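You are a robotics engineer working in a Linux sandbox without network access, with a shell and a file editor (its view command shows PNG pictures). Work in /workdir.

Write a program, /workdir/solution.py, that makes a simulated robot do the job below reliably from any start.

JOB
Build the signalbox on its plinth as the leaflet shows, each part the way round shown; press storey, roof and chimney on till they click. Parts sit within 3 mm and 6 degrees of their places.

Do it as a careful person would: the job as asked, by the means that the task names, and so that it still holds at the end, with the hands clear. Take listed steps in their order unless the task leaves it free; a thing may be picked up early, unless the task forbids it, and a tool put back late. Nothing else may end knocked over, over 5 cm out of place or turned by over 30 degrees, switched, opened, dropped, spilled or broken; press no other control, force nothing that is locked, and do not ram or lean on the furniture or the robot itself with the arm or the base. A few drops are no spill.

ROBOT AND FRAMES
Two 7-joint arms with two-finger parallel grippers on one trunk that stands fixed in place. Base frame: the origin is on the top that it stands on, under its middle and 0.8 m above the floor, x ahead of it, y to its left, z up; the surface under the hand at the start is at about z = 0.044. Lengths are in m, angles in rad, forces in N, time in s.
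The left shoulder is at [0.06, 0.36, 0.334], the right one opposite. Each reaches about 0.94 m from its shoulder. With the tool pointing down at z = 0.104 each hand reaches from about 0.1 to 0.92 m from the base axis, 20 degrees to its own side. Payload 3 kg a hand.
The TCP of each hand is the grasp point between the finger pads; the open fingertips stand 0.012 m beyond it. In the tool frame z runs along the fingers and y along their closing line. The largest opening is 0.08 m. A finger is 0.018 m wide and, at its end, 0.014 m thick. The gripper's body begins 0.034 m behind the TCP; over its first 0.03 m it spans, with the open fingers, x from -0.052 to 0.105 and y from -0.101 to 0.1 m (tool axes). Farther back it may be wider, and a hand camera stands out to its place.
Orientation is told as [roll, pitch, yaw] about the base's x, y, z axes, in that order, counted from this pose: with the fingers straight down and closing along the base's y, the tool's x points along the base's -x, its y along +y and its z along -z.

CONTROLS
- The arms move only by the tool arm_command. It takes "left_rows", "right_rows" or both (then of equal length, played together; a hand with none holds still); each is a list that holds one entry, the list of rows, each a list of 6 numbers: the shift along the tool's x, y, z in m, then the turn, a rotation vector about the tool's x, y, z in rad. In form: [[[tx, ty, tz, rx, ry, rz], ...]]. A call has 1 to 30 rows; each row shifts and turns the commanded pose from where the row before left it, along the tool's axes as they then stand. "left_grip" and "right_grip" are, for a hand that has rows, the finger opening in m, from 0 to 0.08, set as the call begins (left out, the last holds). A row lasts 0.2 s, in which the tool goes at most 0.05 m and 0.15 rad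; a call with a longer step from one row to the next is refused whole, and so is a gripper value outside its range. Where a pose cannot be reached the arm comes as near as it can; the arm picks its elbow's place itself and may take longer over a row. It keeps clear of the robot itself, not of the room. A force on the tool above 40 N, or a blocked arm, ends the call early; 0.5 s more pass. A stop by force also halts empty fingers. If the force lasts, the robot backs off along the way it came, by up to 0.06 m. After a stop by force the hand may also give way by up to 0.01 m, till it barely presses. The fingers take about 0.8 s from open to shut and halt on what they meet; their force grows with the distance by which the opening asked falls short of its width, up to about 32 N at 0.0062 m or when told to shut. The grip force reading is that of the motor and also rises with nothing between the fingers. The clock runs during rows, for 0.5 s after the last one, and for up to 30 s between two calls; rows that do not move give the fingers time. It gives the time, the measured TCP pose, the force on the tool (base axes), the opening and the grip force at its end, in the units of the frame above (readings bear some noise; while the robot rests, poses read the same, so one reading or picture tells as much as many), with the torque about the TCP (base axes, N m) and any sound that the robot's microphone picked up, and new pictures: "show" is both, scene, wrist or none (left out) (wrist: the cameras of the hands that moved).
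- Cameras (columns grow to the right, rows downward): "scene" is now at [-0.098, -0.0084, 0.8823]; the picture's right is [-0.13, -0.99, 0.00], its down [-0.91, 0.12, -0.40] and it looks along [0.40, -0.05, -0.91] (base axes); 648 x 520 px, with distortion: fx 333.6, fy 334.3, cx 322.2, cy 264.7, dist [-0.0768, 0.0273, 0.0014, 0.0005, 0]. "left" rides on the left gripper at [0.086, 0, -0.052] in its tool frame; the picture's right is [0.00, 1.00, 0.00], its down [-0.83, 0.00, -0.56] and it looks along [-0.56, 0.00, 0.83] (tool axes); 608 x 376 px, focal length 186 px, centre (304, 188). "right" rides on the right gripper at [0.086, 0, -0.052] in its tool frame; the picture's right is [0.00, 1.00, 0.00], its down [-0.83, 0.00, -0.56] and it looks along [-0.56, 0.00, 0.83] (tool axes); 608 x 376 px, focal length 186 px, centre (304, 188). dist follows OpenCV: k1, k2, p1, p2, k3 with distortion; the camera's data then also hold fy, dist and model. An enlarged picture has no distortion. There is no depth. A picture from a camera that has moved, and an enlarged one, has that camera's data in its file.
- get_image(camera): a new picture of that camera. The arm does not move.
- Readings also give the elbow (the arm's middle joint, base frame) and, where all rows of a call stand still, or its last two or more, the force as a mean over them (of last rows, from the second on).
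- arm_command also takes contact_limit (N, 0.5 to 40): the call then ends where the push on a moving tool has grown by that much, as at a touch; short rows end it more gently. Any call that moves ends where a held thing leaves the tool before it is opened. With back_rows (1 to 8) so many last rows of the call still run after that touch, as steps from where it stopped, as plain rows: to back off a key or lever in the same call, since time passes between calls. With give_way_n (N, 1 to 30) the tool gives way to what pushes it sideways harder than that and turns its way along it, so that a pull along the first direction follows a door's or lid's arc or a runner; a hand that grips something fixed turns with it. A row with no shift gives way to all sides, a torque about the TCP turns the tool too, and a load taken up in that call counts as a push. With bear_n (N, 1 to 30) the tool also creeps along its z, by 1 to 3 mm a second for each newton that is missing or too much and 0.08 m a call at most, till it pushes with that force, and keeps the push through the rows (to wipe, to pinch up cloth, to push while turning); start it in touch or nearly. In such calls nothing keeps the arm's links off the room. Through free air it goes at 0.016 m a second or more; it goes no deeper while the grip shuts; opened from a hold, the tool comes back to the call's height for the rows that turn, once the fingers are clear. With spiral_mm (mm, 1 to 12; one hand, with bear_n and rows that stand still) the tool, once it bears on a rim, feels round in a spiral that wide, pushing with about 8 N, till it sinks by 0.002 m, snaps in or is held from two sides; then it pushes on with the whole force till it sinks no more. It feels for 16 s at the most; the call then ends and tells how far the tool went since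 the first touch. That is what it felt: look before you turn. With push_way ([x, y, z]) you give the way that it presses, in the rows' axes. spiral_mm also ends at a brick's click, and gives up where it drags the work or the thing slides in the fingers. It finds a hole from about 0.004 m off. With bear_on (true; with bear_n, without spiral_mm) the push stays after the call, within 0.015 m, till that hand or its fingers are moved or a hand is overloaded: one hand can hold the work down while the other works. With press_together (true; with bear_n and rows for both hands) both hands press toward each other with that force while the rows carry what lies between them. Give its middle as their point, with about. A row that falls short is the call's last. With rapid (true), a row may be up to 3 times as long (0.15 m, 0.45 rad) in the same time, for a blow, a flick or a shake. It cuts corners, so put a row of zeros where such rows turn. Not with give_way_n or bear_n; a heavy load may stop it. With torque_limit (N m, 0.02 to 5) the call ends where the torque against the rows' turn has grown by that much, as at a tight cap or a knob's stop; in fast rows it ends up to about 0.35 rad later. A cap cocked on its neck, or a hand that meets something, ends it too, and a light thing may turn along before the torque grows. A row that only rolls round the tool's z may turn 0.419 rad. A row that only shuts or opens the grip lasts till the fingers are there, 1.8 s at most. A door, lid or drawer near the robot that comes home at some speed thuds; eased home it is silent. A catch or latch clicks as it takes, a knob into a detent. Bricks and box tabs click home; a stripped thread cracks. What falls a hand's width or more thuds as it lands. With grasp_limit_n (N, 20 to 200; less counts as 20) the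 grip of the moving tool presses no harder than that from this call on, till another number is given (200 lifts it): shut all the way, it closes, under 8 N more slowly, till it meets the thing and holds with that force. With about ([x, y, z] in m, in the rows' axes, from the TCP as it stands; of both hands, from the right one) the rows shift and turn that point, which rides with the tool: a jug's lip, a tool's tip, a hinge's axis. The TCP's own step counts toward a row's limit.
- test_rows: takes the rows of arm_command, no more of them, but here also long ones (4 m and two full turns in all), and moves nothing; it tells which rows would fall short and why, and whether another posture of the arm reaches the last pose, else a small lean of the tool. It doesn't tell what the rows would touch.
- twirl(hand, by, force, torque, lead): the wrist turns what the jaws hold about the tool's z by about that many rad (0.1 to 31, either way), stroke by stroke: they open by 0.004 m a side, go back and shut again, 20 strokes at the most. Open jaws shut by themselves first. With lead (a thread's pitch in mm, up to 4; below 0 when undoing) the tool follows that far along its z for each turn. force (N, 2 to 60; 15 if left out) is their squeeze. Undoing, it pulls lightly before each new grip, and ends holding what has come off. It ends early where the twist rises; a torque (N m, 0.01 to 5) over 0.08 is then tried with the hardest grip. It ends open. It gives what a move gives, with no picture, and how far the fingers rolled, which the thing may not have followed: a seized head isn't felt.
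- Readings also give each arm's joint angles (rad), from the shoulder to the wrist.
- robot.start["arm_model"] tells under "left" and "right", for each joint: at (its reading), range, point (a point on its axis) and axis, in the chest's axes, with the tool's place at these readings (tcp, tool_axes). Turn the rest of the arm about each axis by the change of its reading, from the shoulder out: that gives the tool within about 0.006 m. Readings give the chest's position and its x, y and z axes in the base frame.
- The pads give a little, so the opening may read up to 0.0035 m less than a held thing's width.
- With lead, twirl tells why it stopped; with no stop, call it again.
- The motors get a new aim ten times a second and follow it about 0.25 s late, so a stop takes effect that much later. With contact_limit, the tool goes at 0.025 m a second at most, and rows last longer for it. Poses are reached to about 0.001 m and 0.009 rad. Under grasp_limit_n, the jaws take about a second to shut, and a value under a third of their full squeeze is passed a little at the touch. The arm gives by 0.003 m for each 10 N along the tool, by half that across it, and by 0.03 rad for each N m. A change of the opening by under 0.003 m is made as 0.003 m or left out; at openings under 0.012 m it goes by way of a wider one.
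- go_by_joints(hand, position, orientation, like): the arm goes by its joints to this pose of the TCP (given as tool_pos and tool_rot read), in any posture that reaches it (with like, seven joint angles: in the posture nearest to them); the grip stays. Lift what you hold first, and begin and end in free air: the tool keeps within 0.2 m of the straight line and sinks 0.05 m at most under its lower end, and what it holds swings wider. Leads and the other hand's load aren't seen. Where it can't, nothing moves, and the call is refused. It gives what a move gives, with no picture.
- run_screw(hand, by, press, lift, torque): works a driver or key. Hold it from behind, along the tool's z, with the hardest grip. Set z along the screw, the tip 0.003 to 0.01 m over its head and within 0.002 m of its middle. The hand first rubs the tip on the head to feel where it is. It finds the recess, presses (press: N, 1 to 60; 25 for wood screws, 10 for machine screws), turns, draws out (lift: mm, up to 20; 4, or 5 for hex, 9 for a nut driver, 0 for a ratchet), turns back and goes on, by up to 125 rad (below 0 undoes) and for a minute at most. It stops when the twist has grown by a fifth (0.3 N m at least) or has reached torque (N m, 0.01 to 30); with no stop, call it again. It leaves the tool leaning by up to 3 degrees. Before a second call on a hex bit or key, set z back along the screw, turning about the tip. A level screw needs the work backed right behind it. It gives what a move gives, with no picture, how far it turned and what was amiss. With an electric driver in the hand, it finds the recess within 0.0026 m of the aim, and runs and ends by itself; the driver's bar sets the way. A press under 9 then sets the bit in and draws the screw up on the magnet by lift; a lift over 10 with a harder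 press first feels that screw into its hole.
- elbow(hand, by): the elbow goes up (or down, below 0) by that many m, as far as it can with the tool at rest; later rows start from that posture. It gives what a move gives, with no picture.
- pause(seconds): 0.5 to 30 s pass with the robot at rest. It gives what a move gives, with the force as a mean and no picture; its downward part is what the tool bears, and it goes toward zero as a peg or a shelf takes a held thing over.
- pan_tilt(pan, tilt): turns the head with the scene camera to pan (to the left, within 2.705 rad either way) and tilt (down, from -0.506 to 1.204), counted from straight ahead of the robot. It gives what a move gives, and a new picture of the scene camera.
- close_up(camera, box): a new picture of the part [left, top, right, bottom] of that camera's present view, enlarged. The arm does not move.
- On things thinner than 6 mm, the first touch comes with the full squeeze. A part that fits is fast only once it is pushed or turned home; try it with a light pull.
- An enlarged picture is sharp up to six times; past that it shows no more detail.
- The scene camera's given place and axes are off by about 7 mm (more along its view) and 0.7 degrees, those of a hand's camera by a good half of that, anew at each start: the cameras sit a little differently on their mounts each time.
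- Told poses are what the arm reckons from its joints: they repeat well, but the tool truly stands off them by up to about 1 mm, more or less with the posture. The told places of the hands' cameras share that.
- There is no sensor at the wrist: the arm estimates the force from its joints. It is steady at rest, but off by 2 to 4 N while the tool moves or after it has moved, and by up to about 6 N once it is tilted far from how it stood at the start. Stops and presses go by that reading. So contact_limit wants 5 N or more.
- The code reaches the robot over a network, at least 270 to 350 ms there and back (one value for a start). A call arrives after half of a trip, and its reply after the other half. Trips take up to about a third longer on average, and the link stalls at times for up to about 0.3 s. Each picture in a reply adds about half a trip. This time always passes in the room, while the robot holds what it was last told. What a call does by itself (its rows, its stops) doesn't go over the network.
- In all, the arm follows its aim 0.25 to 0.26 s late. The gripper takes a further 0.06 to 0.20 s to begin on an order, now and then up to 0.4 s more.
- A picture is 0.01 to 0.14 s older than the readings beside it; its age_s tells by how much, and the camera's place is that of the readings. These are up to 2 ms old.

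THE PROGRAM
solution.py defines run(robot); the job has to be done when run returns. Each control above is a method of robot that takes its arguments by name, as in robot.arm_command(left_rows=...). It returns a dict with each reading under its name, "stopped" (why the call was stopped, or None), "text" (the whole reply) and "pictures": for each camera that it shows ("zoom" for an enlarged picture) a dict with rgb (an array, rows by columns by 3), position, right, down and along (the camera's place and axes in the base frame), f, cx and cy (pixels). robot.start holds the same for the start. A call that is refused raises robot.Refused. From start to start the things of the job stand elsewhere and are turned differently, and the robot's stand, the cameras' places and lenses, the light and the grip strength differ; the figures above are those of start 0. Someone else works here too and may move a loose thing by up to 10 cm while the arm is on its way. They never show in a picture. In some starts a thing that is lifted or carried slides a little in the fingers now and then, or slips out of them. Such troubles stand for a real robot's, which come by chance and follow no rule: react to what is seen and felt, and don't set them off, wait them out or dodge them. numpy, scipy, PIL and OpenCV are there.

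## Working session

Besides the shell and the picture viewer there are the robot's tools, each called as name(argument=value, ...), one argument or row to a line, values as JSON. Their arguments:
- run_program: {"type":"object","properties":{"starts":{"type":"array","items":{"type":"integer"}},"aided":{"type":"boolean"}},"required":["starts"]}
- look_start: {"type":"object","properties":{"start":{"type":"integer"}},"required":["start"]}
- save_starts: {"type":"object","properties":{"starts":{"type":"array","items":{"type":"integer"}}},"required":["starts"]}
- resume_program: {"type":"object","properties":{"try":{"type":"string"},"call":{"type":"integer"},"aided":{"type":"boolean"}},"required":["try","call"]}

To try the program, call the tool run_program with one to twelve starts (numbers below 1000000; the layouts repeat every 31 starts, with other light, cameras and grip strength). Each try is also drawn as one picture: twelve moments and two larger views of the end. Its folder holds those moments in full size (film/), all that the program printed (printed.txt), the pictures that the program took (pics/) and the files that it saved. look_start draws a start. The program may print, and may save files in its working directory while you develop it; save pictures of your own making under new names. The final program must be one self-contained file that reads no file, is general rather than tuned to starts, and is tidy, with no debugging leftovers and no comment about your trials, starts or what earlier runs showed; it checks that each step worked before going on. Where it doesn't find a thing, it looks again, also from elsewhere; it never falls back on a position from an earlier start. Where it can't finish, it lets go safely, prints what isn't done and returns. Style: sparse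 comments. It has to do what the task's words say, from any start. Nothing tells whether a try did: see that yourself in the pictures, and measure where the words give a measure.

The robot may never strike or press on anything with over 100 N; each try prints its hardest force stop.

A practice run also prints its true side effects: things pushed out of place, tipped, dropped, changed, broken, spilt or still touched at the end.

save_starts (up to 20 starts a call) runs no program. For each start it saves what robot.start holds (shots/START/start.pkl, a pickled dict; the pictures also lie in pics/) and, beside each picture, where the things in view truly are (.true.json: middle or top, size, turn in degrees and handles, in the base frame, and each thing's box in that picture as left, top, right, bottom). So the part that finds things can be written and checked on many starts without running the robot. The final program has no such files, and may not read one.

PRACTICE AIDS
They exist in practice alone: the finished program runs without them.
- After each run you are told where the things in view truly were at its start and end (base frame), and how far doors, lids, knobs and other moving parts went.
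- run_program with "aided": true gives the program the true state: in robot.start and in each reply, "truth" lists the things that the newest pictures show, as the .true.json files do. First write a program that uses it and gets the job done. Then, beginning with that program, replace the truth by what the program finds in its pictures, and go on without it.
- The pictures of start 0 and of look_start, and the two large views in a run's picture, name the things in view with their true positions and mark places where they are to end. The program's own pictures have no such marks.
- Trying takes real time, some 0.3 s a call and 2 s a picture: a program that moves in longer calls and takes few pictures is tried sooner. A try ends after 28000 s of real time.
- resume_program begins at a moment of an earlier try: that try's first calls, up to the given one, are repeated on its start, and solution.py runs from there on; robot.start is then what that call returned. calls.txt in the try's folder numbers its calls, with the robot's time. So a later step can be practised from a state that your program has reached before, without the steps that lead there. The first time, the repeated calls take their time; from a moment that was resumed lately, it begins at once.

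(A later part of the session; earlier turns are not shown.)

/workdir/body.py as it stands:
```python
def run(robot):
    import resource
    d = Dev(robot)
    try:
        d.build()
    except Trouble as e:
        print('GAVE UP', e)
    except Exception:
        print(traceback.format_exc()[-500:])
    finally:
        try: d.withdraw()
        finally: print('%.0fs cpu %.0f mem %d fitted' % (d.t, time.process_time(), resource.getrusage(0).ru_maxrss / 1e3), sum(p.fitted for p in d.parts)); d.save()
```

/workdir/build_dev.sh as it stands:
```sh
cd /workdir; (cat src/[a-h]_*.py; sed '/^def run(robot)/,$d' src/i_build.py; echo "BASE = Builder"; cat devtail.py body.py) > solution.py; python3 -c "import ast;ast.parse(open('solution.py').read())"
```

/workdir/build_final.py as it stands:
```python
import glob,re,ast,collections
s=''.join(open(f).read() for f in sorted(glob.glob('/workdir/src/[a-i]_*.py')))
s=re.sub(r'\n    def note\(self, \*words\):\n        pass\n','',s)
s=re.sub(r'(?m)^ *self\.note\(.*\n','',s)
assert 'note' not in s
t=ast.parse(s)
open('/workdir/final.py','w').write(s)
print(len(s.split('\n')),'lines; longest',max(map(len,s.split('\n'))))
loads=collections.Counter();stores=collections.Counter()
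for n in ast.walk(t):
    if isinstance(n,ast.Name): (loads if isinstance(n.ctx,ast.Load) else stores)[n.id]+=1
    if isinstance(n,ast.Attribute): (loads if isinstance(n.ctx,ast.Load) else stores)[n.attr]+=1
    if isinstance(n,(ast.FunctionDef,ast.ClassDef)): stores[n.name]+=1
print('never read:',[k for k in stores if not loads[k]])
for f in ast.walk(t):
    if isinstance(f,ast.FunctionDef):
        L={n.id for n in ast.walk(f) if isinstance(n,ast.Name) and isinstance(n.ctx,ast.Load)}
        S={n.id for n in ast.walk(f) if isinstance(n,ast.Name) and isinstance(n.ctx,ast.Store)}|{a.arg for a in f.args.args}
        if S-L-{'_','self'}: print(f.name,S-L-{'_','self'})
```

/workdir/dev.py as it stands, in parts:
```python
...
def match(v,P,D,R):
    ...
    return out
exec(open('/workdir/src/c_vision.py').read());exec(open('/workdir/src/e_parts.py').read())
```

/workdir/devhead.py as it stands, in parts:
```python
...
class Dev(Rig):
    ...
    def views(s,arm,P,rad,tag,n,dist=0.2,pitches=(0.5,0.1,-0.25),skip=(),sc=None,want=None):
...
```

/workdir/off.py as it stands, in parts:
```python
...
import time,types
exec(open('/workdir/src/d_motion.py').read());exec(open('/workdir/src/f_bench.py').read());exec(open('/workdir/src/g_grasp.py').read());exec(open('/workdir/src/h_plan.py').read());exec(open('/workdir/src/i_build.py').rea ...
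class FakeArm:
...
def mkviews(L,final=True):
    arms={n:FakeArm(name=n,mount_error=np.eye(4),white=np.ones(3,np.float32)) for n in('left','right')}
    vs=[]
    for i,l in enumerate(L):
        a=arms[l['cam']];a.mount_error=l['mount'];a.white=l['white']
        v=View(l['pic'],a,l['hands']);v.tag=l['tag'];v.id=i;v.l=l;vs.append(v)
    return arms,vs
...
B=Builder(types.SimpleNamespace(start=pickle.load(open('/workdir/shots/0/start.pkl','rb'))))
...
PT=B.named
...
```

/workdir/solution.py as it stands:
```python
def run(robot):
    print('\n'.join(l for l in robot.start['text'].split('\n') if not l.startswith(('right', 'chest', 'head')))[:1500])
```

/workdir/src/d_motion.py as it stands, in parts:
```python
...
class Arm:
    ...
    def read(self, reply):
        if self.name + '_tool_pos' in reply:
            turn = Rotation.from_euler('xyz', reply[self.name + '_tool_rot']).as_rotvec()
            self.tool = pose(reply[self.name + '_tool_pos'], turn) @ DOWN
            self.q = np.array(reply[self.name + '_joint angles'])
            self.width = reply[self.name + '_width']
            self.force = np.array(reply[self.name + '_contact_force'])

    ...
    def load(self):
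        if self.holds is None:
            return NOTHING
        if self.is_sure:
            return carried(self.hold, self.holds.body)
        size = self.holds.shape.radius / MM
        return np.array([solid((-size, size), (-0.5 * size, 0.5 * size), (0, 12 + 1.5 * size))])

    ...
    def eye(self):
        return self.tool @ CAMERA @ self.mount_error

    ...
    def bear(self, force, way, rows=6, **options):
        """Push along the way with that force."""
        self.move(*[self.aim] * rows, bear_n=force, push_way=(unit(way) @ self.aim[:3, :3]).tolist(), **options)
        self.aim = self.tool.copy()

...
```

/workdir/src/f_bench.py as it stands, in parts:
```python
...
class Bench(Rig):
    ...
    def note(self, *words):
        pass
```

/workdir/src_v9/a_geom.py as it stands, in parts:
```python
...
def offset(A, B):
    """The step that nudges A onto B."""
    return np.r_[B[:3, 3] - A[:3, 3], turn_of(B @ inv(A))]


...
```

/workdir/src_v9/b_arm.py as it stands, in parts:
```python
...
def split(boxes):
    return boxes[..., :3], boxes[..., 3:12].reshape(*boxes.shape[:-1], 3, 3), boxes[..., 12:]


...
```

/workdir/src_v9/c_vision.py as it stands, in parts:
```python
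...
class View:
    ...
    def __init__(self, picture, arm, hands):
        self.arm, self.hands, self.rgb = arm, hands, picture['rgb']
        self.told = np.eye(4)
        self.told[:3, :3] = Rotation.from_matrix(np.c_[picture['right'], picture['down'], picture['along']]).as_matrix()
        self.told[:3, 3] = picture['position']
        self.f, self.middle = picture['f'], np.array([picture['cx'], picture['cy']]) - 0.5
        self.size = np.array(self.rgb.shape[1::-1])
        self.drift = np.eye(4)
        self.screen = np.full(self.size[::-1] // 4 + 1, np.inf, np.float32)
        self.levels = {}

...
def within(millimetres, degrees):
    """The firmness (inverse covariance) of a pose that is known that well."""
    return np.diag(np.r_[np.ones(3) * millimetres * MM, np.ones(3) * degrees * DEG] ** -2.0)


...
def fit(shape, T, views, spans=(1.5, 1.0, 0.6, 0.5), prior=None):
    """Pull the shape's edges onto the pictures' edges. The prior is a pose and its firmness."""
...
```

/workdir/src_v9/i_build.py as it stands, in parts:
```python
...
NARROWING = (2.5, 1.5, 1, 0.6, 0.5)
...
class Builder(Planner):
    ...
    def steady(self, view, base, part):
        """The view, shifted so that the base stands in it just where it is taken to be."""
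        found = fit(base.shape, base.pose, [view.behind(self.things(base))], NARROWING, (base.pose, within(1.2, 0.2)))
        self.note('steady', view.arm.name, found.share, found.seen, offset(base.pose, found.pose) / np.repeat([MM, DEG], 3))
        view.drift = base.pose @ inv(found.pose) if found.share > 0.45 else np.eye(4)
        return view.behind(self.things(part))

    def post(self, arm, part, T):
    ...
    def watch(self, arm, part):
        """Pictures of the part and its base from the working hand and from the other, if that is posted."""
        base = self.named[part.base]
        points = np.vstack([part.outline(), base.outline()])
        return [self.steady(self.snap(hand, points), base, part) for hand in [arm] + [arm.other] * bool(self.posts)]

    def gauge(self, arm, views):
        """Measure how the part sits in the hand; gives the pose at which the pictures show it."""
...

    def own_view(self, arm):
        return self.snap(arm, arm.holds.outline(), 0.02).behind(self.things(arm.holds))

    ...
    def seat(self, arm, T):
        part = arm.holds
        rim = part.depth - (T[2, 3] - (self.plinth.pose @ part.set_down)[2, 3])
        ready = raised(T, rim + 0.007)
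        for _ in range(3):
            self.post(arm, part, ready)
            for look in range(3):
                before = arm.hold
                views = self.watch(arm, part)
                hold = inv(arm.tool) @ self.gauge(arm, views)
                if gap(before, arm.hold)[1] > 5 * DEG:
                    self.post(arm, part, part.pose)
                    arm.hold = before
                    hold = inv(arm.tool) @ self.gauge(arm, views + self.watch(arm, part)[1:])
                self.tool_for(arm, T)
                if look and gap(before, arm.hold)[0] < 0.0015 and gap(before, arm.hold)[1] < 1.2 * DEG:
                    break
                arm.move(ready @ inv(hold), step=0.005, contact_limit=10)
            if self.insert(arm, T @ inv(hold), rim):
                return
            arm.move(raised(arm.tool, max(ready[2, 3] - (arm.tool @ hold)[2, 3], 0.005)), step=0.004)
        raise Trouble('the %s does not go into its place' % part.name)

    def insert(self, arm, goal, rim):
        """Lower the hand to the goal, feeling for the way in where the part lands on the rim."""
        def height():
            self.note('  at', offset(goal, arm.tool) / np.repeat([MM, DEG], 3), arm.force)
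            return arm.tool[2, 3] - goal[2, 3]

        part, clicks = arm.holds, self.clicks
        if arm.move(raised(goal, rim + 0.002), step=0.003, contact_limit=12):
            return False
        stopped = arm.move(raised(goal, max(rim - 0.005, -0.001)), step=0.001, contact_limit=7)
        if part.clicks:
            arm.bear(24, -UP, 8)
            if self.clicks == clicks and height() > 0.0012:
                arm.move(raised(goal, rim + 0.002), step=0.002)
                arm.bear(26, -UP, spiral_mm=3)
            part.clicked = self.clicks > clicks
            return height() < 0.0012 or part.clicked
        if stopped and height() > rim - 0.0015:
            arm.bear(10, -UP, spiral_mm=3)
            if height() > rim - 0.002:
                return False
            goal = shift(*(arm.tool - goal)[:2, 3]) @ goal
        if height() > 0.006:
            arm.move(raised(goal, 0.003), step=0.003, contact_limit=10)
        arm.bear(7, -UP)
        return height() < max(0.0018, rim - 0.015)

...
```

```bash
cd /workdir && cat > t54.py <<'EOF'
from off import *
import re,sys
np.set_printoptions(suppress=True,linewidth=200,precision=1,floatmode='fixed')
def cases(run,names):
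    N=open(f'runs/{run}/notes.txt').read().split('\n');part=None;last=None;out=[]
    for i,l in enumerate(N):
        m=re.match(r'\[(\d+) \d+s p(\d+)\] (.*)',l)
        if not m: continue
        t=m.group(3)
        if t.startswith('====='): part=t[6:]
        if t.startswith('gauge') and 'steady' in N[i-1] and 'steady' in N[i-2]: last=int(m.group(2))
        if t.startswith('  at') and last and part in names:
            v=np.array([float(x) for x in re.findall(r'-?\d+\.?\d*',t)]);out.append((part,last,v,'snap' in N[i-1]));last=None
    return out
def setup(L,vs,p):
    own,post=vs[p-2],vs[p-1];l=own.l
    for k,(T,f) in l['poses'].items(): PT[k].pose,PT[k].fitted=T,f
    B.racks=l['racks'];h=own.arm.name;name,hold=l['holds'][h];arm=getattr(B,h)
    for v in (own,post): v.arm.mount_error=v.l['mount'];v.arm.white=v.l['white'];v.drift=np.eye(4)
    arm.tool=l['TL' if h=='left' else 'TR'];arm.holds=PT[name];arm.hold=hold;arm.other.holds=None
    return arm,PT[name],own,post
if __name__=='__main__':
  for run in sorted(os.path.basename(r) for r in glob.glob('runs/03[3568]_*')):
    L=load(run);arms,vs=mkviews(L)
    for name,p,at,snap in cases(run,sys.argv[1].split(',')):
        arm,part,own,post=setup(L,vs,p);base=PT[part.base];notes=[]
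        B.note=lambda *w:notes.append(w)
        V=[B.steady(v,base,part) for v in (own,post)];P0=B.gauge(arm,V)
        f=fit(part.shape,P0,V[1:],NARROWING,(P0,within(1.2,0.2)))
        print(run[9:],name[:5],'own',np.round(notes[0][2],2),notes[0][3],notes[0][4][:3],'post',np.round(notes[1][2],2),'g',round(notes[2][1],2),'| post says',-offset(P0,f.pose)[:3]/MM,round(f.share,2),f.seen,'| at',at[:3],'snap'*snap)
EOF
(OMP_NUM_THREADS=1 python3 t54.py roof > o1.txt & OMP_NUM_THREADS=1 python3 t54.py chimney > o2.txt; wait); cat o1.txt o2.txt
```

```text
251 roof own 0.62 26 [-0.4  1.4  1.1] post 0.81 g 0.62 | post says [-0.8 -1.0 -1.0] 0.68 357 | at [-0.2 -1.9 -0.3] snap
256 roof own 0.83 333 [ 1.5 -0.7  0.2] post 0.83 g 0.77 | post says [ 0.0 -0.0  0.0] 0.78 397 | at [ 0.6 -0.0 -0.1] snap
263 roof own 0.85 344 [1.5 0.7 0.3] post 0.86 g 0.8 | post says [ 0.1 -0.1  0.1] 0.84 409 | at [0.7 0.1 0.2] snap
264 roof own 0.84 337 [1.0 0.6 0.1] post 0.84 g 0.81 | post says [-0.1  0.0 -0.1] 0.84 400 | at [ 0.7 -0.3  0.2] snap
269 roof own 0.0 0 [0.0 0.0 0.0] post 0.82 g 0.62 | post says [ 1.2  0.4 -0.7] 0.65 302 | at [ 0.1  0.6 -0.5] snap
274 roof own 0.8 288 [ 1.7 -0.0  0.2] post 0.86 g 0.74 | post says [-0.5  0.3 -0.4] 0.76 362 | at [ 0.6 -0.2 -0.0] snap
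310 roof own 0.79 294 [1.7 0.3 0.2] post 0.83 g 0.76 | post says [-0.2  0.1 -0.1] 0.78 397 | at [ 0.7 -0.0  0.2] snap
312 roof own 0.86 327 [ 0.3 -0.4  0.4] post 0.83 g 0.75 | post says [-0.3  0.1 -0.2] 0.75 399 | at [0.9 0.0 0.0] snap
314 roof own 0.8 319 [0.9 0.8 0.3] post 0.83 g 0.81 | post says [-0.6  0.3 -0.5] 0.89 372 | at [ 0.8 -0.1  0.0] snap
315 roof own 0.81 318 [-0.8  0.7  0.5] post 0.86 g 0.78 | post says [-0.1 -0.1 -0.0] 0.8 395 | at [ 1.1 -0.8  0.1] snap
316 roof own 0.82 320 [0.7 0.2 0.1] post 0.84 g 0.75 | post says [-0.8  0.4 -0.6] 0.79 366 | at [ 1.2 -0.3 -0.1] snap
317 roof own 0.0 0 [0.0 0.0 0.0] post 0.91 g 0.74 | post says [ 0.7 -0.4 -0.2] 0.83 399 | at [ 0.4  0.5 -1.1] snap
320 roof own 0.86 288 [1.1 0.0 0.3] post 0.9 g 0.77 | post says [ 0.2 -0.2  0.2] 0.79 401 | at [ 0.7 -0.2 -2.1] snap
325 roof own 0.82 337 [0.9 1.0 0.0] post 0.84 g 0.73 | post says [-0.3  0.1 -0.1] 0.78 400 | at [ 0.7  0.1 -0.3] snap
327 roof own 0.0 0 [0.0 0.0 0.0] post 0.85 g 0.74 | post says [ 0.3 -0.1 -0.1] 0.82 362 | at [ 1.3 -0.8  0.8] snap
329 roof own 0.0 0 [0.0 0.0 0.0] post 0.87 g 0.85 | post says [ 1.5 -0.3  1.0] 0.88 334 | at [0.6 0.2 0.7] snap
337 roof own 0.0 0 [0.0 0.0 0.0] post 0.47 g 0.73 | post says [-0.4  0.5  0.4] 0.89 252 | at [1.4 1.1 6.7] 
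337 roof own 0.0 0 [0.0 0.0 0.0] post 0.87 g 0.79 | post says [ 0.8 -0.1  0.5] 0.81 345 | at [0.8 0.5 4.0] 
339 roof own 0.89 328 [ 0.9 -1.4  0.1] post 0.89 g 0.73 | post says [-0.0 -0.1  0.1] 0.82 372 | at [0.7 0.2 0.0] snap
319 roof own 0.0 0 [0.0 0.0 0.0] post 0.89 g 0.86 | post says [ 0.8 -0.4  0.8] 0.89 354 | at [0.8 0.6 0.6] snap
328 roof own 0.86 329 [ 0.7 -1.3  0.1] post 0.88 g 0.71 | post says [ 0.5 -0.3  0.5] 0.75 392 | at [ 0.7  0.3 -0.2] snap
332 roof own 0.82 341 [1.5 0.8 0.1] post 0.86 g 0.69 | post says [-0.3  0.0  0.0] 0.7 401 | at [ 0.7 -0.8  0.1] snap
333 roof own 0.86 317 [1.1 1.1 0.0] post 0.89 g 0.75 | post says [ 0.5 -0.4  0.6] 0.81 384 | at [ 1.0 -0.2  0.1] snap
334 roof own 0.0 0 [0.0 0.0 0.0] post 0.9 g 0.79 | post says [ 1.2 -0.0  0.0] 0.87 342 | at [0.9 0.2 0.7] snap
342 roof own 0.81 321 [ 0.6 -0.1  0.6] post 0.86 g 0.7 | post says [ 0.2 -0.3  0.2] 0.73 384 | at [ 0.6 -0.4 -0.1] snap
251 chimn own 0.88 86 [ 1.0 -0.2  0.3] post 0.88 g 0.96 | post says [ 0.6 -0.1 -0.7] 0.95 125 | at [ 0.1 -0.3 -0.7] snap
256 chimn own 0.91 91 [ 1.1 -0.0  1.2] post 0.92 g 0.94 | post says [-0.2  0.0 -0.3] 0.94 117 | at [-0.4  0.8 -0.6] snap
263 chimn own 0.94 151 [1.5 0.9 1.4] post 0.94 g 0.92 | post says [-0.4  0.1 -0.4] 0.93 126 | at [-0.6  0.2 -1.5] snap
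264 chimn own 0.82 148 [1.4 0.3 0.3] post 0.86 g 0.89 | post says [ 0.0  0.3 -0.1] 0.93 166 | at [ 0.1 -0.0 -0.1] snap
269 chimn own 0.96 91 [0.9 0.3 1.1] post 0.94 g 0.9 | post says [-0.6  0.1 -0.7] 0.93 124 | at [ 1.0  0.6 -2.0] snap
274 chimn own 0.98 88 [ 1.4 -0.6  0.9] post 0.95 g 0.9 | post says [-0.8  0.1 -0.8] 0.94 120 | at [ 0.1  0.5 -0.5] snap
310 chimn own 0.91 127 [1.1 0.1 1.0] post 0.94 g 0.95 | post says [-0.6  0.0 -0.7] 0.94 115 | at [ 0.3  0.7 -1.0] snap
312 chimn own 0.64 353 [-1.0 -0.2  2.6] post 0.94 g 0.8 | post says [0.1 0.5 0.1] 0.92 75 | at [0.1 0.5 0.1] snap
314 chimn own 0.96 92 [1.7 0.6 1.6] post 0.93 g 0.91 | post says [-0.4  0.0 -0.5] 0.96 131 | at [ 0.2  0.6 -0.6] snap
315 chimn own 0.89 94 [ 0.5 -0.5  1.3] post 0.93 g 0.92 | post says [-0.1  0.1 -0.2] 0.91 120 | at [-0.1  1.0 -1.8] snap
316 chimn own 0.92 349 [-3.8 -0.7  3.1] post 0.79 g 0.82 | post says [ 0.5  0.3 -0.4] 0.91 146 | at [ 0.2  0.2 -1.2] snap
317 chimn own 0.74 141 [1.7 1.2 0.4] post 0.9 g 0.86 | post says [ 0.2  0.3 -0.2] 0.93 137 | at [ 0.1 -0.1 -0.1] snap
320 chimn own 0.77 297 [-1.9  0.8  1.3] post 0.89 g 0.81 | post says [ 0.3 -0.1 -0.2] 0.98 130 | at [ 2.2 -0.1  7.3] 
325 chimn own 0.97 154 [1.5 0.7 1.1] post 0.92 g 0.95 | post says [-0.6  0.1 -0.7] 0.95 125 | at [-0.4  0.8 -2.2] snap
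327 chimn own 0.78 297 [-1.8  0.7  1.8] post 0.95 g 0.76 | post says [ 0.2  0.3 -0.4] 0.84 151 | at [0.5 0.2 0.3] snap
329 chimn own 0.82 147 [0.3 0.4 1.1] post 0.89 g 0.65 | post says [-0.0  0.1 -0.1] 0.65 107 | at [-0.0  1.5  7.8] 
337 chimn own 0.92 198 [-0.6  1.1  2.1] post 0.93 g 0.93 | post says [-0.5 -0.2 -0.6] 0.96 130 | at [ 0.7  0.7 -3.6] snap
339 chimn own 0.77 140 [ 0.9 -0.1  1.7] post 0.92 g 0.91 | post says [ 0.2  0.3 -0.2] 0.9 146 | at [-0.1 -0.7  8.3] 
319 chimn own 0.99 84 [0.8 0.6 1.1] post 0.93 g 0.95 | post says [-0.5 -0.0 -0.6] 0.96 116 | at [ 0.4  0.6 -0.9] snap
328 chimn own 0.83 360 [-5.9 -1.5  3.5] post 0.8 g 0.65 | post says [ 1.2  0.5 -0.5] 0.75 147 | at [2.5 0.2 2.7] 
328 chimn own 0.92 90 [ 1.4 -0.3  1.2] post 0.94 g 0.95 | post says [ 0.1 -0.0  0.0] 0.93 119 | at [ 0.2  0.7 -2.9] snap
332 chimn own 0.88 188 [0.3 0.5 1.9] post 0.93 g 0.9 | post says [-0.0 -0.1 -0.1] 0.9 120 | at [ 0.2  0.5 -4.3] snap
333 chimn own 0.76 297 [-1.5  1.2  1.5] post 0.91 g 0.8 | post says [ 0.2 -0.1 -0.1] 0.94 126 | at [0.1 0.1 0.6] snap
334 chimn own 0.88 89 [0.3 0.5 1.6] post 0.94 g 0.77 | post says [0.1 0.2 0.0] 0.8 118 | at [ 0.4  1.1 -0.6] snap
342 chimn own 0.81 408 [-0.1  1.1  0.2] post 0.77 g 0.88 | post says [ 0.0 -0.1 -0.1] 0.91 152 | at [ 1.4  1.0 -1.6] snap
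```

```bash
cd /workdir && python3 - <<'EOF'
def sub(f,a,b):
    s=open(f).read();assert s.count(a)==1,(a,s.count(a));open(f,'w').write(s.replace(a,b))
I='src/i_build.py'
sub('src/c_vision.py',"        self.drift = np.eye(4)\n","        self.drift, self.shows_base = np.eye(4), False\n")
sub(I,"""if found.share > 0.45 else np.eye(4)
""","""if found.share > 0.45 else np.eye(4)
        view.shows_base = found.share > 0.6 and found.seen > 50
""")
sub(I,'''    def own_view(self, arm):''','''    def hold_over_base(self, arm, views):
        """The hold to steer by. Where the part hides its base from the working hand, the other's pictures decide."""
        T, telling = self.gauge(arm, views), [view for view in views if view.shows_base]
        if telling and not views[0].shows_base:
            found = fit(arm.holds.shape, T, telling, NARROWING, (T, within(1.2, 0.2)))
            self.note('by the other', found.share, found.seen, offset(T, found.pose) / np.repeat([MM, DEG], 3))
            T = found.pose if found.share > 0.6 else T
        return inv(arm.tool) @ T

    def own_view(self, arm):''')
sub(I,"hold = inv(arm.tool) @ self.gauge(arm, views)\n","hold = self.hold_over_base(arm, views)\n")
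sub(I,"hold = inv(arm.tool) @ self.gauge(arm, views + self.watch(arm, part)[1:])","hold = self.hold_over_base(arm, views + self.watch(arm, part)[1:])")
sub(I,"""                arm.bear(26, -UP, spiral_mm=3)
            part.clicked = self.clicks > clicks
            return height() < 0.0012 or part.clicked
""","""                feel = {} if part.name == 'roof' or self.clicks > clicks else {'spiral_mm': 3}
                arm.bear(26, -UP, **feel)
            part.clicked = self.clicks > clicks
            return -0.005 < height() < 0.0012 or part.clicked
""")
EOF
python3 - <<'EOF'
import glob,re,collections
C=collections.Counter();D=collections.Counter()
for f in sorted(glob.glob('/workdir/runs/03[3568]_*/notes.txt')):
    N=open(f).read().split('\n');part=None
    for i,l in enumerate(N):
        if '=====' in l: part=l.split('===== ')[1]
        if '] gauge' in l and 'steady' in N[i-1] and 'steady' in N[i-2]:
            w=N[i-2].split('] steady ')[1].split();ok=float(w[1])>0.6 and int(w[2])>50
            w=N[i-1].split('] steady ')[1].split();ok2=float(w[1])>0.6 and int(w[2])>50
            C[part,ok,ok2]+=1
for k in sorted(C): print(k,C[k])
EOF
```

```text
('chimney', False, True) 1
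('chimney', True, True) 57
('door wall', True, True) 43
('floor', True, False) 2
('floor', True, True) 42
('heater', True, True) 46
('lever frame', True, True) 40
('long blind wall', True, True) 48
('roof', False, False) 3
('roof', False, True) 19
('roof', True, True) 32
('short blind wall', True, True) 48
('stairs', True, False) 2
('stairs', True, True) 46
('storey', False, True) 2
('storey', True, True) 34
('window wall', True, True) 48
```

```bash
cd /workdir; sh build_dev.sh; python3 build_final.py; python3 -c "import ast;ast.parse(open('solution.py').read())"; grep -c hold_over_base solution.py
```

```text
2558 lines; longest 120
never read: ['_']
push {'row'}
3
```

run_program(
  starts=[368,350,365,360,358,348],
)

```text
start 368: the program ran to its end; ended at 1170 s after 596 calls; force stops 0; side effects: none; picture: runs/040_start368/film.png
truly, at the start (base frame, m): long blind wall middle [0.497, 0.26, 0.044], turned -90.0 degrees; short blind wall middle [0.407, 0.26, 0.044], turned -90.0 degrees; door wall middle [0.362, 0.26, 0.044], turned -90.0 degrees; window wall middle [0.452, 0.26, 0.044], turned -90.0 degrees; plank floor middle [0.266, 0.311, 0.023], turned 82.0 degrees; lever frame middle [0.186, -0.196, 0.027], turned 166.0 degrees; black model heater middle [0.257, -0.31, 0.036], turned -90.0 degrees; green staircase middle [0.179, -0.16, 0.039], turned 89.0 degrees; glazed storey middle [0.222, 0.108, 0.042], turned -96.0 degrees; slate roof middle [0.261, -0.067, 0.031], turned 171.0 degrees; brick chimney middle [0.263, -0.397, 0.022], turned -177.0 degrees; digger stick middle [0.629, -0.412, 0.229], turned to -0.0 degrees (shut 0.0, open 28.0); bucket rocker middle [0.603, -0.405, 0.184], turned to -0.0 degrees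 (shut 0.0, open 80.0); bucket link middle [0.595, -0.403, 0.173], turned to 0.0 degrees (shut 0.0, open 80.0); stick push rod middle [0.655, -0.417, 0.261], turned to 0.0 degrees (shut 0.0, open 80.0); tied bundle of pipes middle [0.577, -0.116, 0.072], turned -90.0 degrees
truly, at the end (base frame, m): long blind wall middle [0.455, 0.08, 0.054], turned -90.0 degrees; short blind wall middle [0.43, 0.028, 0.054], turned -180.0 degrees; door wall middle [0.429, 0.132, 0.054], turned -180.0 degrees; window wall middle [0.403, 0.079, 0.054], turned -90.0 degrees; plank floor middle [0.429, 0.08, 0.088], turned -89.0 degrees; lever frame middle [0.42, 0.074, 0.108], turned -89.0 degrees; green staircase middle [0.425, 0.006, 0.056], turned -90.0 degrees; glazed storey middle [0.429, 0.08, 0.116], turned -89.0 degrees; slate roof middle [0.429, 0.08, 0.157], turned -89.0 degrees; brick chimney middle [0.428, 0.11, 0.185], turned -180.0 degrees
truly, parts that move: digger stick turns from 0 (shut) to 28 (open) degrees: -0 at the start, -0 to -0 on the way, -0 at the end; bucket rocker turns from 0 (shut) to 80 (open) degrees: -0 at the start, -0 to -0 on the way, -0 at the end; bucket link turns from 0 (shut) to 80 (open) degrees: 0 at the start, 0 to 0 on the way, 0 at the end; stick push rod turns from 0 (shut) to 80 (open) degrees: 0 at the start, 0 to 0 on the way, 0 at the end; servo horn turns from 0 (shut) to 80 (open) degrees: -0 at the start, -0 to -0 on the way, -0 at the end; stick servo horn turns from 0 (shut) to 80 (open) degrees: -0 at the start, -0 to -0 on the way, -0 at the end; yellow wagon fourth wheelset turns from 0 (shut) to 360 (open) degrees: -0 at the start, -0 to -0 on the way, -0 at the end; servo push rod turns from 0 (shut) to 80 (open)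 degrees: 0 at the start, 0 to 0 on the way, 0 at the end
1170s cpu 153 mem 799 fitted 11

start 350: the program ran to its end; ended at 1330 s after 659 calls; force stops 0; side effects: none; picture: runs/040_start350/film.png
truly, at the start (base frame, m): long blind wall middle [0.497, 0.26, 0.044], turned -90.0 degrees; short blind wall middle [0.407, 0.26, 0.044], turned -90.0 degrees; door wall middle [0.362, 0.26, 0.044], turned -90.0 degrees; window wall middle [0.452, 0.26, 0.044], turned -90.0 degrees; plank floor middle [0.231, 0.315, 0.023], turned -140.0 degrees; lever frame middle [0.263, -0.05, 0.034], turned -154.0 degrees; black model heater middle [0.257, -0.31, 0.036], turned -90.0 degrees; green staircase middle [0.277, 0.143, 0.046], turned 122.0 degrees; glazed storey middle [0.174, -0.11, 0.028], turned -89.0 degrees; slate roof middle [0.164, 0.125, 0.025], turned -179.0 degrees; brick chimney middle [0.315, -0.432, 0.022], turned -169.0 degrees; stick push rod middle [0.655, -0.417, 0.261], turned to 0.0 degrees (shut 0.0, open 80.0); digger stick middle [0.628, -0.412, 0.229], turned to -0.0 degrees (shut 0.0, open 28.0); servo horn middle [0.626, -0.425, 0.238], turned to -0.0 degrees (shut 0.0, open 80.0); servo push rod middle [0.612, -0.422, 0.214], turned to 0.0 degrees (shut 0.0, open 80.0); bucket rocker middle [0.603, -0.405, 0.184], turned to -0.0 degrees (shut 0.0, open 80.0)
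truly, at the end (base frame, m): long blind wall middle [0.456, 0.08, 0.054], turned -90.0 degrees; short blind wall middle [0.43, 0.028, 0.054], turned -180.0 degrees; window wall middle [0.404, 0.08, 0.054], turned -90.0 degrees; plank floor middle [0.429, 0.081, 0.088], turned -90.0 degrees; lever frame middle [0.42, 0.074, 0.108], turned -90.0 degrees; black model heater middle [0.44, 0.116, 0.11], turned -90.0 degrees; green staircase middle [0.425, 0.007, 0.056], turned -90.0 degrees; glazed storey middle [0.429, 0.081, 0.116], turned -90.0 degrees; slate roof middle [0.429, 0.081, 0.156], turned -90.0 degrees; brick chimney middle [0.429, 0.111, 0.185], turned -180.0 degrees
truly, parts that move: stick push rod turns from 0 (shut) to 80 (open) degrees: 0 at the start, 0 to 0 on the way, 0 at the end; digger stick turns from 0 (shut) to 28 (open) degrees: -0 at the start, -0 to -0 on the way, -0 at the end; servo horn turns from 0 (shut) to 80 (open) degrees: -0 at the start, -0 to -0 on the way, -0 at the end; servo push rod turns from 0 (shut) to 80 (open) degrees: 0 at the start, 0 to 0 on the way, 0 at the end; bucket rocker turns from 0 (shut) to 80 (open) degrees: -0 at the start, -0 to -0 on the way, -0 at the end; yellow wagon fourth wheelset turns from 0 (shut) to 360 (open) degrees: -0 at the start, -0 to -0 on the way, -0 at the end; bucket link turns from 0 (shut) to 80 (open) degrees: 0 at the start, 0 to 0 on the way, 0 at the end; yellow wagon third wheelset turns from 0 (shut) to 360 (open) degrees: -0 at the start, -0 to -0 on the way, -0 at the end
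1329s cpu 142 mem 797 fitted 11

start 365: the program ran to its end; ended at 1181 s after 591 calls; force stops 0; side effects: none; picture: runs/040_start365/film.png
truly, at the start (base frame, m): long blind wall middle [0.497, 0.26, 0.044], turned -90.0 degrees; short blind wall middle [0.407, 0.26, 0.044], turned -90.0 degrees; door wall middle [0.362, 0.26, 0.044], turned -90.0 degrees; window wall middle [0.452, 0.26, 0.044], turned -90.0 degrees; plank floor middle [0.305, 0.342, 0.02], turned -92.0 degrees; lever frame middle [0.195, -0.273, 0.02], turned 97.0 degrees; black model heater middle [0.257, -0.31, 0.036], turned -90.0 degrees; green staircase middle [0.238, -0.17, 0.046], turned -94.0 degrees; glazed storey middle [0.155, 0.118, 0.028], turned 110.0 degrees; slate roof middle [0.197, -0.056, 0.029], turned -117.0 degrees; brick chimney middle [0.247, -0.418, 0.022], turned 160.0 degrees; tied bundle of pipes middle [0.577, -0.116, 0.072], turned -90.0 degrees; pipe with the small wire loop middle [0.613, -0.105, 0.071], turned -90.0 degrees; stick push rod middle [0.655, -0.417, 0.261], turned to 0.0 degrees (shut 0.0, open 80.0); digger stick middle [0.629, -0.412, 0.229], turned to -0.0 degrees (shut 0.0, open 28.0); servo horn middle [0.626, -0.425, 0.238], turned to -0.0 degrees (shut 0.0, open 80.0)
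truly, at the end (base frame, m): long blind wall middle [0.456, 0.08, 0.054], turned -90.0 degrees; short blind wall middle [0.429, 0.029, 0.054], turned -180.0 degrees; door wall middle [0.429, 0.133, 0.054], turned -180.0 degrees; window wall middle [0.404, 0.08, 0.054], turned -90.0 degrees; plank floor middle [0.429, 0.081, 0.088], turned -89.0 degrees; lever frame middle [0.42, 0.075, 0.108], turned 91.0 degrees; black model heater middle [0.44, 0.117, 0.11], turned -99.0 degrees; green staircase middle [0.425, 0.007, 0.056], turned -90.0 degrees; glazed storey middle [0.429, 0.081, 0.116], turned -89.0 degrees; slate roof middle [0.429, 0.081, 0.156], turned -90.0 degrees; brick chimney middle [0.429, 0.111, 0.185], turned -180.0 degrees
truly, parts that move: stick push rod turns from 0 (shut) to 80 (open) degrees: 0 at the start, 0 to 0 on the way, 0 at the end; digger stick turns from 0 (shut) to 28 (open) degrees: -0 at the start, -0 to -0 on the way, -0 at the end; servo horn turns from 0 (shut) to 80 (open) degrees: -0 at the start, -0 to -0 on the way, -0 at the end; yellow wagon fourth wheelset turns from 0 (shut) to 360 (open) degrees: -0 at the start, -0 to -0 on the way, -0 at the end; bucket link turns from 0 (shut) to 80 (open) degrees: 0 at the start, 0 to 0 on the way, 0 at the end; servo push rod turns from 0 (shut) to 80 (open) degrees: 0 at the start, 0 to 0 on the way, 0 at the end; bucket rocker turns from 0 (shut) to 80 (open) degrees: -0 at the start, -0 to -0 on the way, -0 at the end; yellow wagon third wheelset turns from 0 (shut) to 360 (open) degrees: -0 at the start, -0 to -0 on the way, -0 at the end
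1181s cpu 135 mem 818 fitted 11

start 360: the program ran to its end; ended at 1135 s after 568 calls; force stops 0; side effects: none; picture: runs/040_start360/film.png
truly, at the start (base frame, m): long blind wall middle [0.497, 0.26, 0.044], turned -90.0 degrees; short blind wall middle [0.407, 0.26, 0.044], turned -90.0 degrees; door wall middle [0.362, 0.26, 0.044], turned -90.0 degrees; window wall middle [0.452, 0.26, 0.044], turned -90.0 degrees; plank floor middle [0.231, 0.288, 0.023], turned 42.0 degrees; lever frame middle [0.163, 0.045, 0.02], turned 29.0 degrees; black model heater middle [0.257, -0.31, 0.036], turned -90.0 degrees; green staircase middle [0.215, -0.255, 0.046], turned -114.0 degrees; glazed storey middle [0.3, 0.151, 0.042], turned -137.0 degrees; slate roof middle [0.26, -0.094, 0.031], turned -175.0 degrees; brick chimney middle [0.233, -0.356, 0.022], turned 100.0 degrees; digger stick middle [0.628, -0.412, 0.229], turned to -0.0 degrees (shut 0.0, open 28.0); stick push rod middle [0.655, -0.417, 0.261], turned to 0.0 degrees (shut 0.0, open 80.0); leaflet middle [0.44, -0.257, 0.147], turned -90.0 degrees; servo horn middle [0.626, -0.425, 0.238], turned to -0.0 degrees (shut 0.0, open 80.0); bucket rocker middle [0.603, -0.405, 0.184], turned to -0.0 degrees (shut 0.0, open 80.0)
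truly, at the end (base frame, m): long blind wall middle [0.456, 0.08, 0.054], turned -90.0 degrees; short blind wall middle [0.429, 0.029, 0.054], turned 180.0 degrees; door wall middle [0.43, 0.133, 0.054], turned -180.0 degrees; window wall middle [0.404, 0.08, 0.054], turned -90.0 degrees; plank floor middle [0.429, 0.081, 0.088], turned -90.0 degrees; lever frame middle [0.42, 0.075, 0.108], turned -90.0 degrees; black model heater middle [0.441, 0.117, 0.11], turned -43.0 degrees; green staircase middle [0.425, 0.007, 0.056], turned -90.0 degrees; glazed storey middle [0.429, 0.081, 0.116], turned -90.0 degrees; slate roof middle [0.429, 0.081, 0.156], turned -90.0 degrees; brick chimney middle [0.429, 0.111, 0.185], turned 180.0 degrees
truly, parts that move: digger stick turns from 0 (shut) to 28 (open) degrees: -0 at the start, -0 to -0 on the way, -0 at the end; stick push rod turns from 0 (shut) to 80 (open) degrees: 0 at the start, 0 to 0 on the way, 0 at the end; servo horn turns from 0 (shut) to 80 (open) degrees: -0 at the start, -0 to -0 on the way, -0 at the end; bucket rocker turns from 0 (shut) to 80 (open) degrees: -0 at the start, -0 to -0 on the way, -0 at the end; yellow wagon fourth wheelset turns from 0 (shut) to 360 (open) degrees: -0 at the start, -0 to -0 on the way, -0 at the end; bucket link turns from 0 (shut) to 80 (open) degrees: 0 at the start, 0 to 0 on the way, 0 at the end; servo push rod turns from 0 (shut) to 80 (open) degrees: 0 at the start, 0 to 0 on the way, 0 at the end; yellow wagon third wheelset turns from 0 (shut) to 360 (open) degrees: -0 at the start, -0 to -0 on the way, -0 at the end
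1135s cpu 148 mem 799 fitted 11

start 358: the program ran to its end; ended at 1304 s after 669 calls; force stops 0; side effects: none; picture: runs/040_start358/film.png
truly, at the start (base frame, m): long blind wall middle [0.447, 0.31, 0.044], turned -90.0 degrees; short blind wall middle [0.357, 0.31, 0.044], turned -90.0 degrees; door wall middle [0.312, 0.31, 0.044], turned -90.0 degrees; window wall middle [0.402, 0.31, 0.044], turned -90.0 degrees; plank floor middle [0.248, 0.36, 0.023], turned 79.0 degrees; lever frame middle [0.253, -0.116, 0.034], turned 128.0 degrees; black model heater middle [0.207, -0.26, 0.036], turned -90.0 degrees; green staircase middle [0.122, -0.011, 0.032], turned -163.0 degrees; glazed storey middle [0.26, 0.169, 0.042], turned -5.0 degrees; slate roof middle [0.115, -0.162, 0.021], turned 81.0 degrees; brick chimney middle [0.262, -0.386, 0.022], turned 54.0 degrees; model goods shed middle [0.705, -0.101, 0.085], turned -90.0 degrees; digger stick middle [0.578, -0.362, 0.229], turned to -0.0 degrees (shut 0.0, open 28.0); model yard hut middle [0.641, -0.036, 0.075], turned -90.0 degrees; pipe with the small wire loop middle [0.563, -0.055, 0.071], turned -90.0 degrees; tied bundle of pipes middle [0.527, -0.067, 0.072], turned -90.0 degrees
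truly, at the end (base frame, m): long blind wall middle [0.406, 0.129, 0.054], turned 90.0 degrees; short blind wall middle [0.38, 0.182, 0.054], turned 180.0 degrees; door wall middle [0.38, 0.077, 0.054], turned -180.0 degrees; window wall middle [0.354, 0.129, 0.054], turned -90.0 degrees; plank floor middle [0.38, 0.13, 0.088], turned -90.0 degrees; lever frame middle [0.371, 0.124, 0.108], turned 90.0 degrees; green staircase middle [0.375, 0.056, 0.056], turned -90.0 degrees; glazed storey middle [0.38, 0.13, 0.116], turned -90.0 degrees; slate roof middle [0.38, 0.13, 0.157], turned -90.0 degrees; brick chimney middle [0.38, 0.16, 0.185], turned 0.0 degrees
truly, parts that move: digger stick turns from 0 (shut) to 28 (open) degrees: -0 at the start, -0 to -0 on the way, -0 at the end; yellow wagon fourth wheelset turns from 0 (shut) to 360 (open) degrees: -0 at the start, -0 to -0 on the way, -0 at the end; bucket link turns from 0 (shut) to 80 (open) degrees: 0 at the start, 0 to 0 on the way, 0 at the end; servo push rod turns from 0 (shut) to 80 (open) degrees: 0 at the start, 0 to 0 on the way, 0 at the end; bucket rocker turns from 0 (shut) to 80 (open) degrees: -0 at the start, -0 to -0 on the way, -0 at the end; digger coupler turns from 0 (shut) to 22 (open) degrees: -0 at the start, -0 to -0 on the way, -0 at the end; lifting hook turns from 0 (shut) to 70 (open) degrees: -0 at the start, -0 to -0 on the way, -0 at the end; yellow wagon coupling loop turns from 0 (shut) to 50 (open) degrees: -0 at the start, -0 to -0 on the way, -0 at the end
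1304s cpu 164 mem 909 fitted 11

start 348: the program ran to its end; ended at 1194 s after 609 calls; force stops 0; side effects: none; picture: runs/040_start348/film.png
truly, at the start (base frame, m): long blind wall middle [0.497, 0.26, 0.044], turned -90.0 degrees; short blind wall middle [0.407, 0.26, 0.044], turned -90.0 degrees; door wall middle [0.362, 0.26, 0.044], turned -90.0 degrees; window wall middle [0.452, 0.26, 0.044], turned -90.0 degrees; plank floor middle [0.234, 0.328, 0.023], turned -117.0 degrees; lever frame middle [0.174, -0.213, 0.02], turned -56.0 degrees; black model heater middle [0.257, -0.31, 0.036], turned -90.0 degrees; green staircase middle [0.167, 0.159, 0.032], turned 149.0 degrees; glazed storey middle [0.316, 0.148, 0.042], turned 107.0 degrees; slate roof middle [0.189, -0.049, 0.028], turned 6.0 degrees; brick chimney middle [0.307, -0.26, 0.022], turned -168.0 degrees; stick push rod middle [0.655, -0.417, 0.261], turned to 0.0 degrees (shut 0.0, open 80.0); digger stick middle [0.629, -0.412, 0.229], turned to -0.0 degrees (shut 0.0, open 28.0); stick servo horn middle [0.661, -0.42, 0.237], turned to -0.0 degrees (shut 0.0, open 80.0); servo horn middle [0.626, -0.425, 0.238], turned to -0.0 degrees (shut 0.0, open 80.0); servo push rod middle [0.612, -0.422, 0.214], turned to 0.0 degrees (shut 0.0, open 80.0)
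truly, at the end (base frame, m): long blind wall middle [0.456, 0.08, 0.054], turned -90.0 degrees; short blind wall middle [0.43, 0.028, 0.054], turned -180.0 degrees; door wall middle [0.43, 0.133, 0.054], turned 0.0 degrees; window wall middle [0.404, 0.08, 0.054], turned -90.0 degrees; plank floor middle [0.43, 0.081, 0.088], turned -90.0 degrees; lever frame middle [0.422, 0.074, 0.108], turned -90.0 degrees; black model heater middle [0.442, 0.117, 0.11], turned -91.0 degrees; green staircase middle [0.425, 0.007, 0.056], turned -90.0 degrees; glazed storey middle [0.43, 0.081, 0.116], turned -90.0 degrees; slate roof middle [0.43, 0.081, 0.157], turned -90.0 degrees; brick chimney middle [0.43, 0.111, 0.185], turned 0.0 degrees
truly, parts that move: stick push rod turns from 0 (shut) to 80 (open) degrees: 0 at the start, 0 to 0 on the way, 0 at the end; digger stick turns from 0 (shut) to 28 (open) degrees: -0 at the start, -0 to -0 on the way, -0 at the end; stick servo horn turns from 0 (shut) to 80 (open) degrees: -0 at the start, -0 to -0 on the way, -0 at the end; servo horn turns from 0 (shut) to 80 (open) degrees: -0 at the start, -0 to -0 on the way, -0 at the end; servo push rod turns from 0 (shut) to 80 (open) degrees: 0 at the start, 0 to 0 on the way, 0 at the end; yellow wagon fourth wheelset turns from 0 (shut) to 360 (open) degrees: -0 at the start, -0 to -0 on the way, -0 at the end; bucket link turns from 0 (shut) to 80 (open) degrees: 0 at the start, 0 to 0 on the way, 0 at the end; bucket rocker turns from 0 (shut) to 80 (open) degrees: -0 at the start, -0 to -0 on the way, -0 at the end
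1193s cpu 129 mem 789 fitted 11
```

```bash
cd /workdir; grep -E "survey|calibrate" runs/040_start358/notes.txt | cut -c1-170; sed -n '/===== /,/===== floor/p' runs/040_start358/notes.txt | grep -E "=====|examine|found|review|search|misfit" | cut -c1-170; sed -n '1,56p' src/e_parts.py
```

```text
[19 44s p7] calibrate [378.6 129.6  24. ] [ -0.   0. -90.] [0.93 0.9  0.89 0.94] [0.94 0.95 0.97 0.97]
[71 135s p21] calibrate [378.7 129.7  24. ] [ -0.    0.  -90.1] [0.93 0.9  0.89 0.94 0.86 0.82 0.89 0.78] [0.95 0.95 0.96 0.96 0.97 0.96 0.99 0.98]
[71 135s p21] survey window wall [403.3 307.9  15.2] [-3.7  1.9 86.7]
[71 135s p21] survey door wall [358.9 308.1  15.1] [-2.7  2.  88.6]
[71 135s p21] survey long blind wall [448.7 309.2  14.5] [-2.2  0.2 90.3]
[71 135s p21] survey short blind wall [439.9 319.9  28.9] [ 2.5  0.5 91.5]
[71 135s p21] survey roof [ 117.7 -162.4    3.7] [-10.1   0.3  80.9]
[71 135s p21] survey storey [259.3 168.8  14.5] [ 0.4  0.  -5.9]
[71 135s p21] survey floor [247.2 360.4  13.2] [-1.1 -1.2 79. ]
[71 135s p21] survey stairs [122.2 -12.1  -0.9] [   1.2    2.9 -159.8]
[71 135s p21] survey chimney [ 272.6 -369.7   24.5] [ 95.1   7.3 -34.8]
[71 135s p21] survey heater [ 205.7 -260.8   14.4] [-1.3  1.  -7.9]
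[71 135s p21] survey lever frame [ 252.8 -117.7   16.1] [  3.    8.2 128. ]
[71 135s p21] ===== long blind wall
[78 163s p23] examine long blind wall 0.94 [1.   0.99] [0.47 0.41]
[78 163s p23] found long blind wall [446.4 309.5  13.9] [ 0.  0. 90.] [0.63 0.98]
[79 163s p24] review floor 0.55
[79 163s p24] review storey 0.69
[110 220s p31] misfit 0.98 337 [ 0.52 -0.23  0.42] [0.8  0.8  0.46 0.6  0.39 0.48]
[110 220s p31] ===== short blind wall
[116 238s p33] examine short blind wall 0.48 [0.83 0.53] [0.14 0.13]
[122 250s p36] search short blind wall [[0.31 0.31 0.04]
[126 259s p38] examine short blind wall 0.83 [0.97 0.92] [0.37 0.35]
[126 259s p38] found short blind wall [310.4 309.1  14.1] [ 0.9  0.  89.9] [0.22 0.32]
[127 259s p39] review door wall 0.49
[127 259s p39] review floor 0.75
[127 259s p39] review window wall 0.8
[127 259s p39] review storey 0.59
[155 305s p46] misfit 1.0 222 [0.35 0.04 0.5 ] [0.74 0.3  0.54 0.55 0.73 0.35]
[155 305s p46] ===== window wall
[163 321s p48] examine window wall 0.82 [1.   0.96] [0.27 0.39]
[163 321s p48] found window wall [401.4 309.5  14.2] [ -0.5   0.  -90. ] [0.46 0.93]
[164 321s p49] review floor 0.66
[191 371s p56] misfit 0.93 400 [0.1  0.01 0.68] [0.82 0.82 0.62 0.44 0.36 0.59]
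[191 371s p56] ===== door wall
[199 390s p58] examine door wall 0.56 [0.76 0.9 ] [0.1  0.18]
[199 390s p58] found door wall [356.6 309.6  13.8] [  0.1   0.1 -90. ] [0.34 0.45]
[200 390s p59] review floor 0.76
[229 449s p66] misfit 0.89 304 [0.41 0.15 1.01] [0.63 0.63 0.62 0.44 0.43 0.45]
[229 449s p66] ===== floor
[280 544s p76] ===== heater
[288 564s p78] examine heater 0.79 [0.78 0.84] [0.37 0.4 ]
[288 564s p78] found heater [ 206.5 -261.    13.9] [ -0.   -0.  -15.5] [0.89 0.84]
[289 564s p79] review roof 0.76
[289 564s p79] review chimney 0.73
[289 564s p79] review lever frame 0.71
[327 635s p86] misfit 0.79 415 [0.4  0.26 0.5 ] [0.78 0.78 0.78 0.42]
[327 635s p86] ===== lever frame
[333 650s p88] examine lever frame 0.76 [0.83 0.82] [0.29 0.4 ]
[333 650s p88] found lever frame [ 252.7 -116.8   14.1] [  0.    0.1 127.9] [0.92 0.77]
[334 650s p89] review roof 0.84
[334 650s p89] review stairs 0.79
[372 715s p96] misfit 0.83 984 [0.37 0.19 0.08] [0.75 0.75 0.75 0.6  0.47 0.42]
[372 715s p96] ===== storey
[378 730s p98] examine storey 0.77 [0.9  0.88] [0.33 0.32]
[380 737s p99] found storey [259.6 168.4  14. ] [ 0.   0.1 -5. ] [0.96 0.95]
[406 784s p104] misfit 0.76 1536 [0.24 0.7  0.24] [0.63 0.63 0.63 0.63]
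[406 784s p104] ===== roof
[411 795s p106] examine roof 0.9 [0.87 0.93] [0.41 0.49]
[411 795s p106] found roof [ 117.  -162.5    4.2] [-9.6  0.1 81. ] [0.95 0.95]
[412 795s p107] review stairs 0.61
[447 858s p114] misfit 0.74 694 [ 0.16 -0.03  0.43] [0.81 0.81 0.77 0.59]
[447 858s p114] ===== chimney
[460 890s p116] examine chimney 0.78 [0.91 0.94] [0.29 0.34]
[460 890s p116] found chimney [ 273.2 -369.6   21.1] [  -7.9   86.7 -133.4] [0.96 0.96]
[506 1002s p120] examine chimney 0.83 [0.81 0.97] [0.38 0.38]
[506 1002s p120] found chimney [231.1  87.5  21. ] [  -6.4   87.1 -136.6] [0.93 0.95]
[507 1002s p121] review stairs 0.42
[543 1060s p128] misfit 0.92 245 [ 0.06 -0.13  0.79] [0.85 0.85 0.85 0.49 0.29 0.27]
[543 1060s p128] ===== stairs
[553 1085s p130] examine stairs 0.77 [0.98 0.9 ] [0.24 0.35]
[553 1085s p130] found stairs [121.2 -11.5  -0.1] [  -0.     0.1 -163.4] [0.77 0.68]
[658 1271s p140] misfit 0.95 953 [0.34 0.43 0.75] [0.77 0.77 0.34 0.78 0.42 0.23]


# ---------------------------------------------------------------- the kit (mm; x toward the stairs, y to the back)

def plinth_pieces():
    post = [block((49, 58), (23, 32), (0, 60), CREAM), block((46, 49), (28.4, 32), (0, 59.4), CREAM),
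            block((46, 49.6), (20, 23.6), (0, 59.4), CREAM), block((54.4, 58), (20, 23), (0, 59.4), CREAM)]
    return ([block((-73, 97), (-48, 48), (-10, 0), CREAM)] + mirrored(post)
            + rim((59.6, 87.7), (-41, 31.2), (0, 4.5), 2.75, CREAM))


def panel(xs, zs, layer, colour):
    return block(xs, (-2 - 0.02 * layer, 2 + 0.02 * layer), zs, colour)


def wall_pieces(half):
    return [block((-half, half), (-2, 2), (0, 59.9), BRICK), block((-half, half), (-2, 2), (59.9, 60), CREAM)]


def window_pieces():
    window = [panel((12.4, 31.6), (18.5, 43.5), 1, CREAM), panel((10.7, 33.3), (43.5, 47), 1, CREAM)]
    window += [panel(xs, zs, 2, BLACK) for xs in ((14.2, 21.2), (22.8, 29.8)) for zs in ((20, 31), (32.7, 43.3))]
    return wall_pieces(48.5) + mirrored(window, sy=(1,))


def door_pieces():
    return wall_pieces(22.5) + [panel((-10.8, 10.8), (1, 49.7), 1, CREAM), panel((-12.3, 12.3), (49.7, 53), 1, CREAM),
                                panel((-9.3, 9.3), (1, 49.7), 2, GREEN)]


def floor_pieces():
    def arc(angles):
        return np.array([(-36 + r * np.cos(a), 11 + r * np.sin(a), z)
                         for r in (7.3, 9.7) for a in angles for z in (9, 14)]), STEEL

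    pieces = [block((-58, 58), (-32, 32), (5.1, 9), GREEN), block((-54.1, 54.1), (-26, 26), (8, 9.02), WOOD),
              block((-45.6, 45.6), (-23, 23), (0, 5.1), PLAIN)]
    pieces += [arc(np.array([k, k + 1]) * np.pi / 8) for k in range(16)]
    pieces += mirrored([block((45.7, 52.6), (18.65, 25.5), (9, 13), GREEN)])
    return pieces + rim((-25, 37), (-18, 0), (9, 17.9), 2.5, BLACK)


def heater_pieces():
    return ([rod(0, 0, 6.4, (0, 22), BLACK), rod(0, 0, (6.4, 5), (22, 24.5), BLACK), rod(0, 0, 2, (24.5, 43.5), BLACK)]
            + [rod(0, 0, 6.55, (z - 0.5, z + 0.5), BUSY) for z in (6.5, 14.5, 21.5)])


def lever_pieces():
    pieces = [block((-28, 28), (-6, 6), (0, 18), BLACK)]
    for x in (-22.5, -13.5, -4.5, 4.5, 13.5, 22.5):
        pieces += [block((x - 1.7, x + 1.7), (-5.1, 5.1), (17, 18.3), BUSY), rod(x, 0, 1.1, (32.3, 38.3), STEEL),
                   block((x - 1, x + 1), (-1.3, 1.3), (18.3, 32.3), BUSY)]
    return pieces


def storey_pieces():
```

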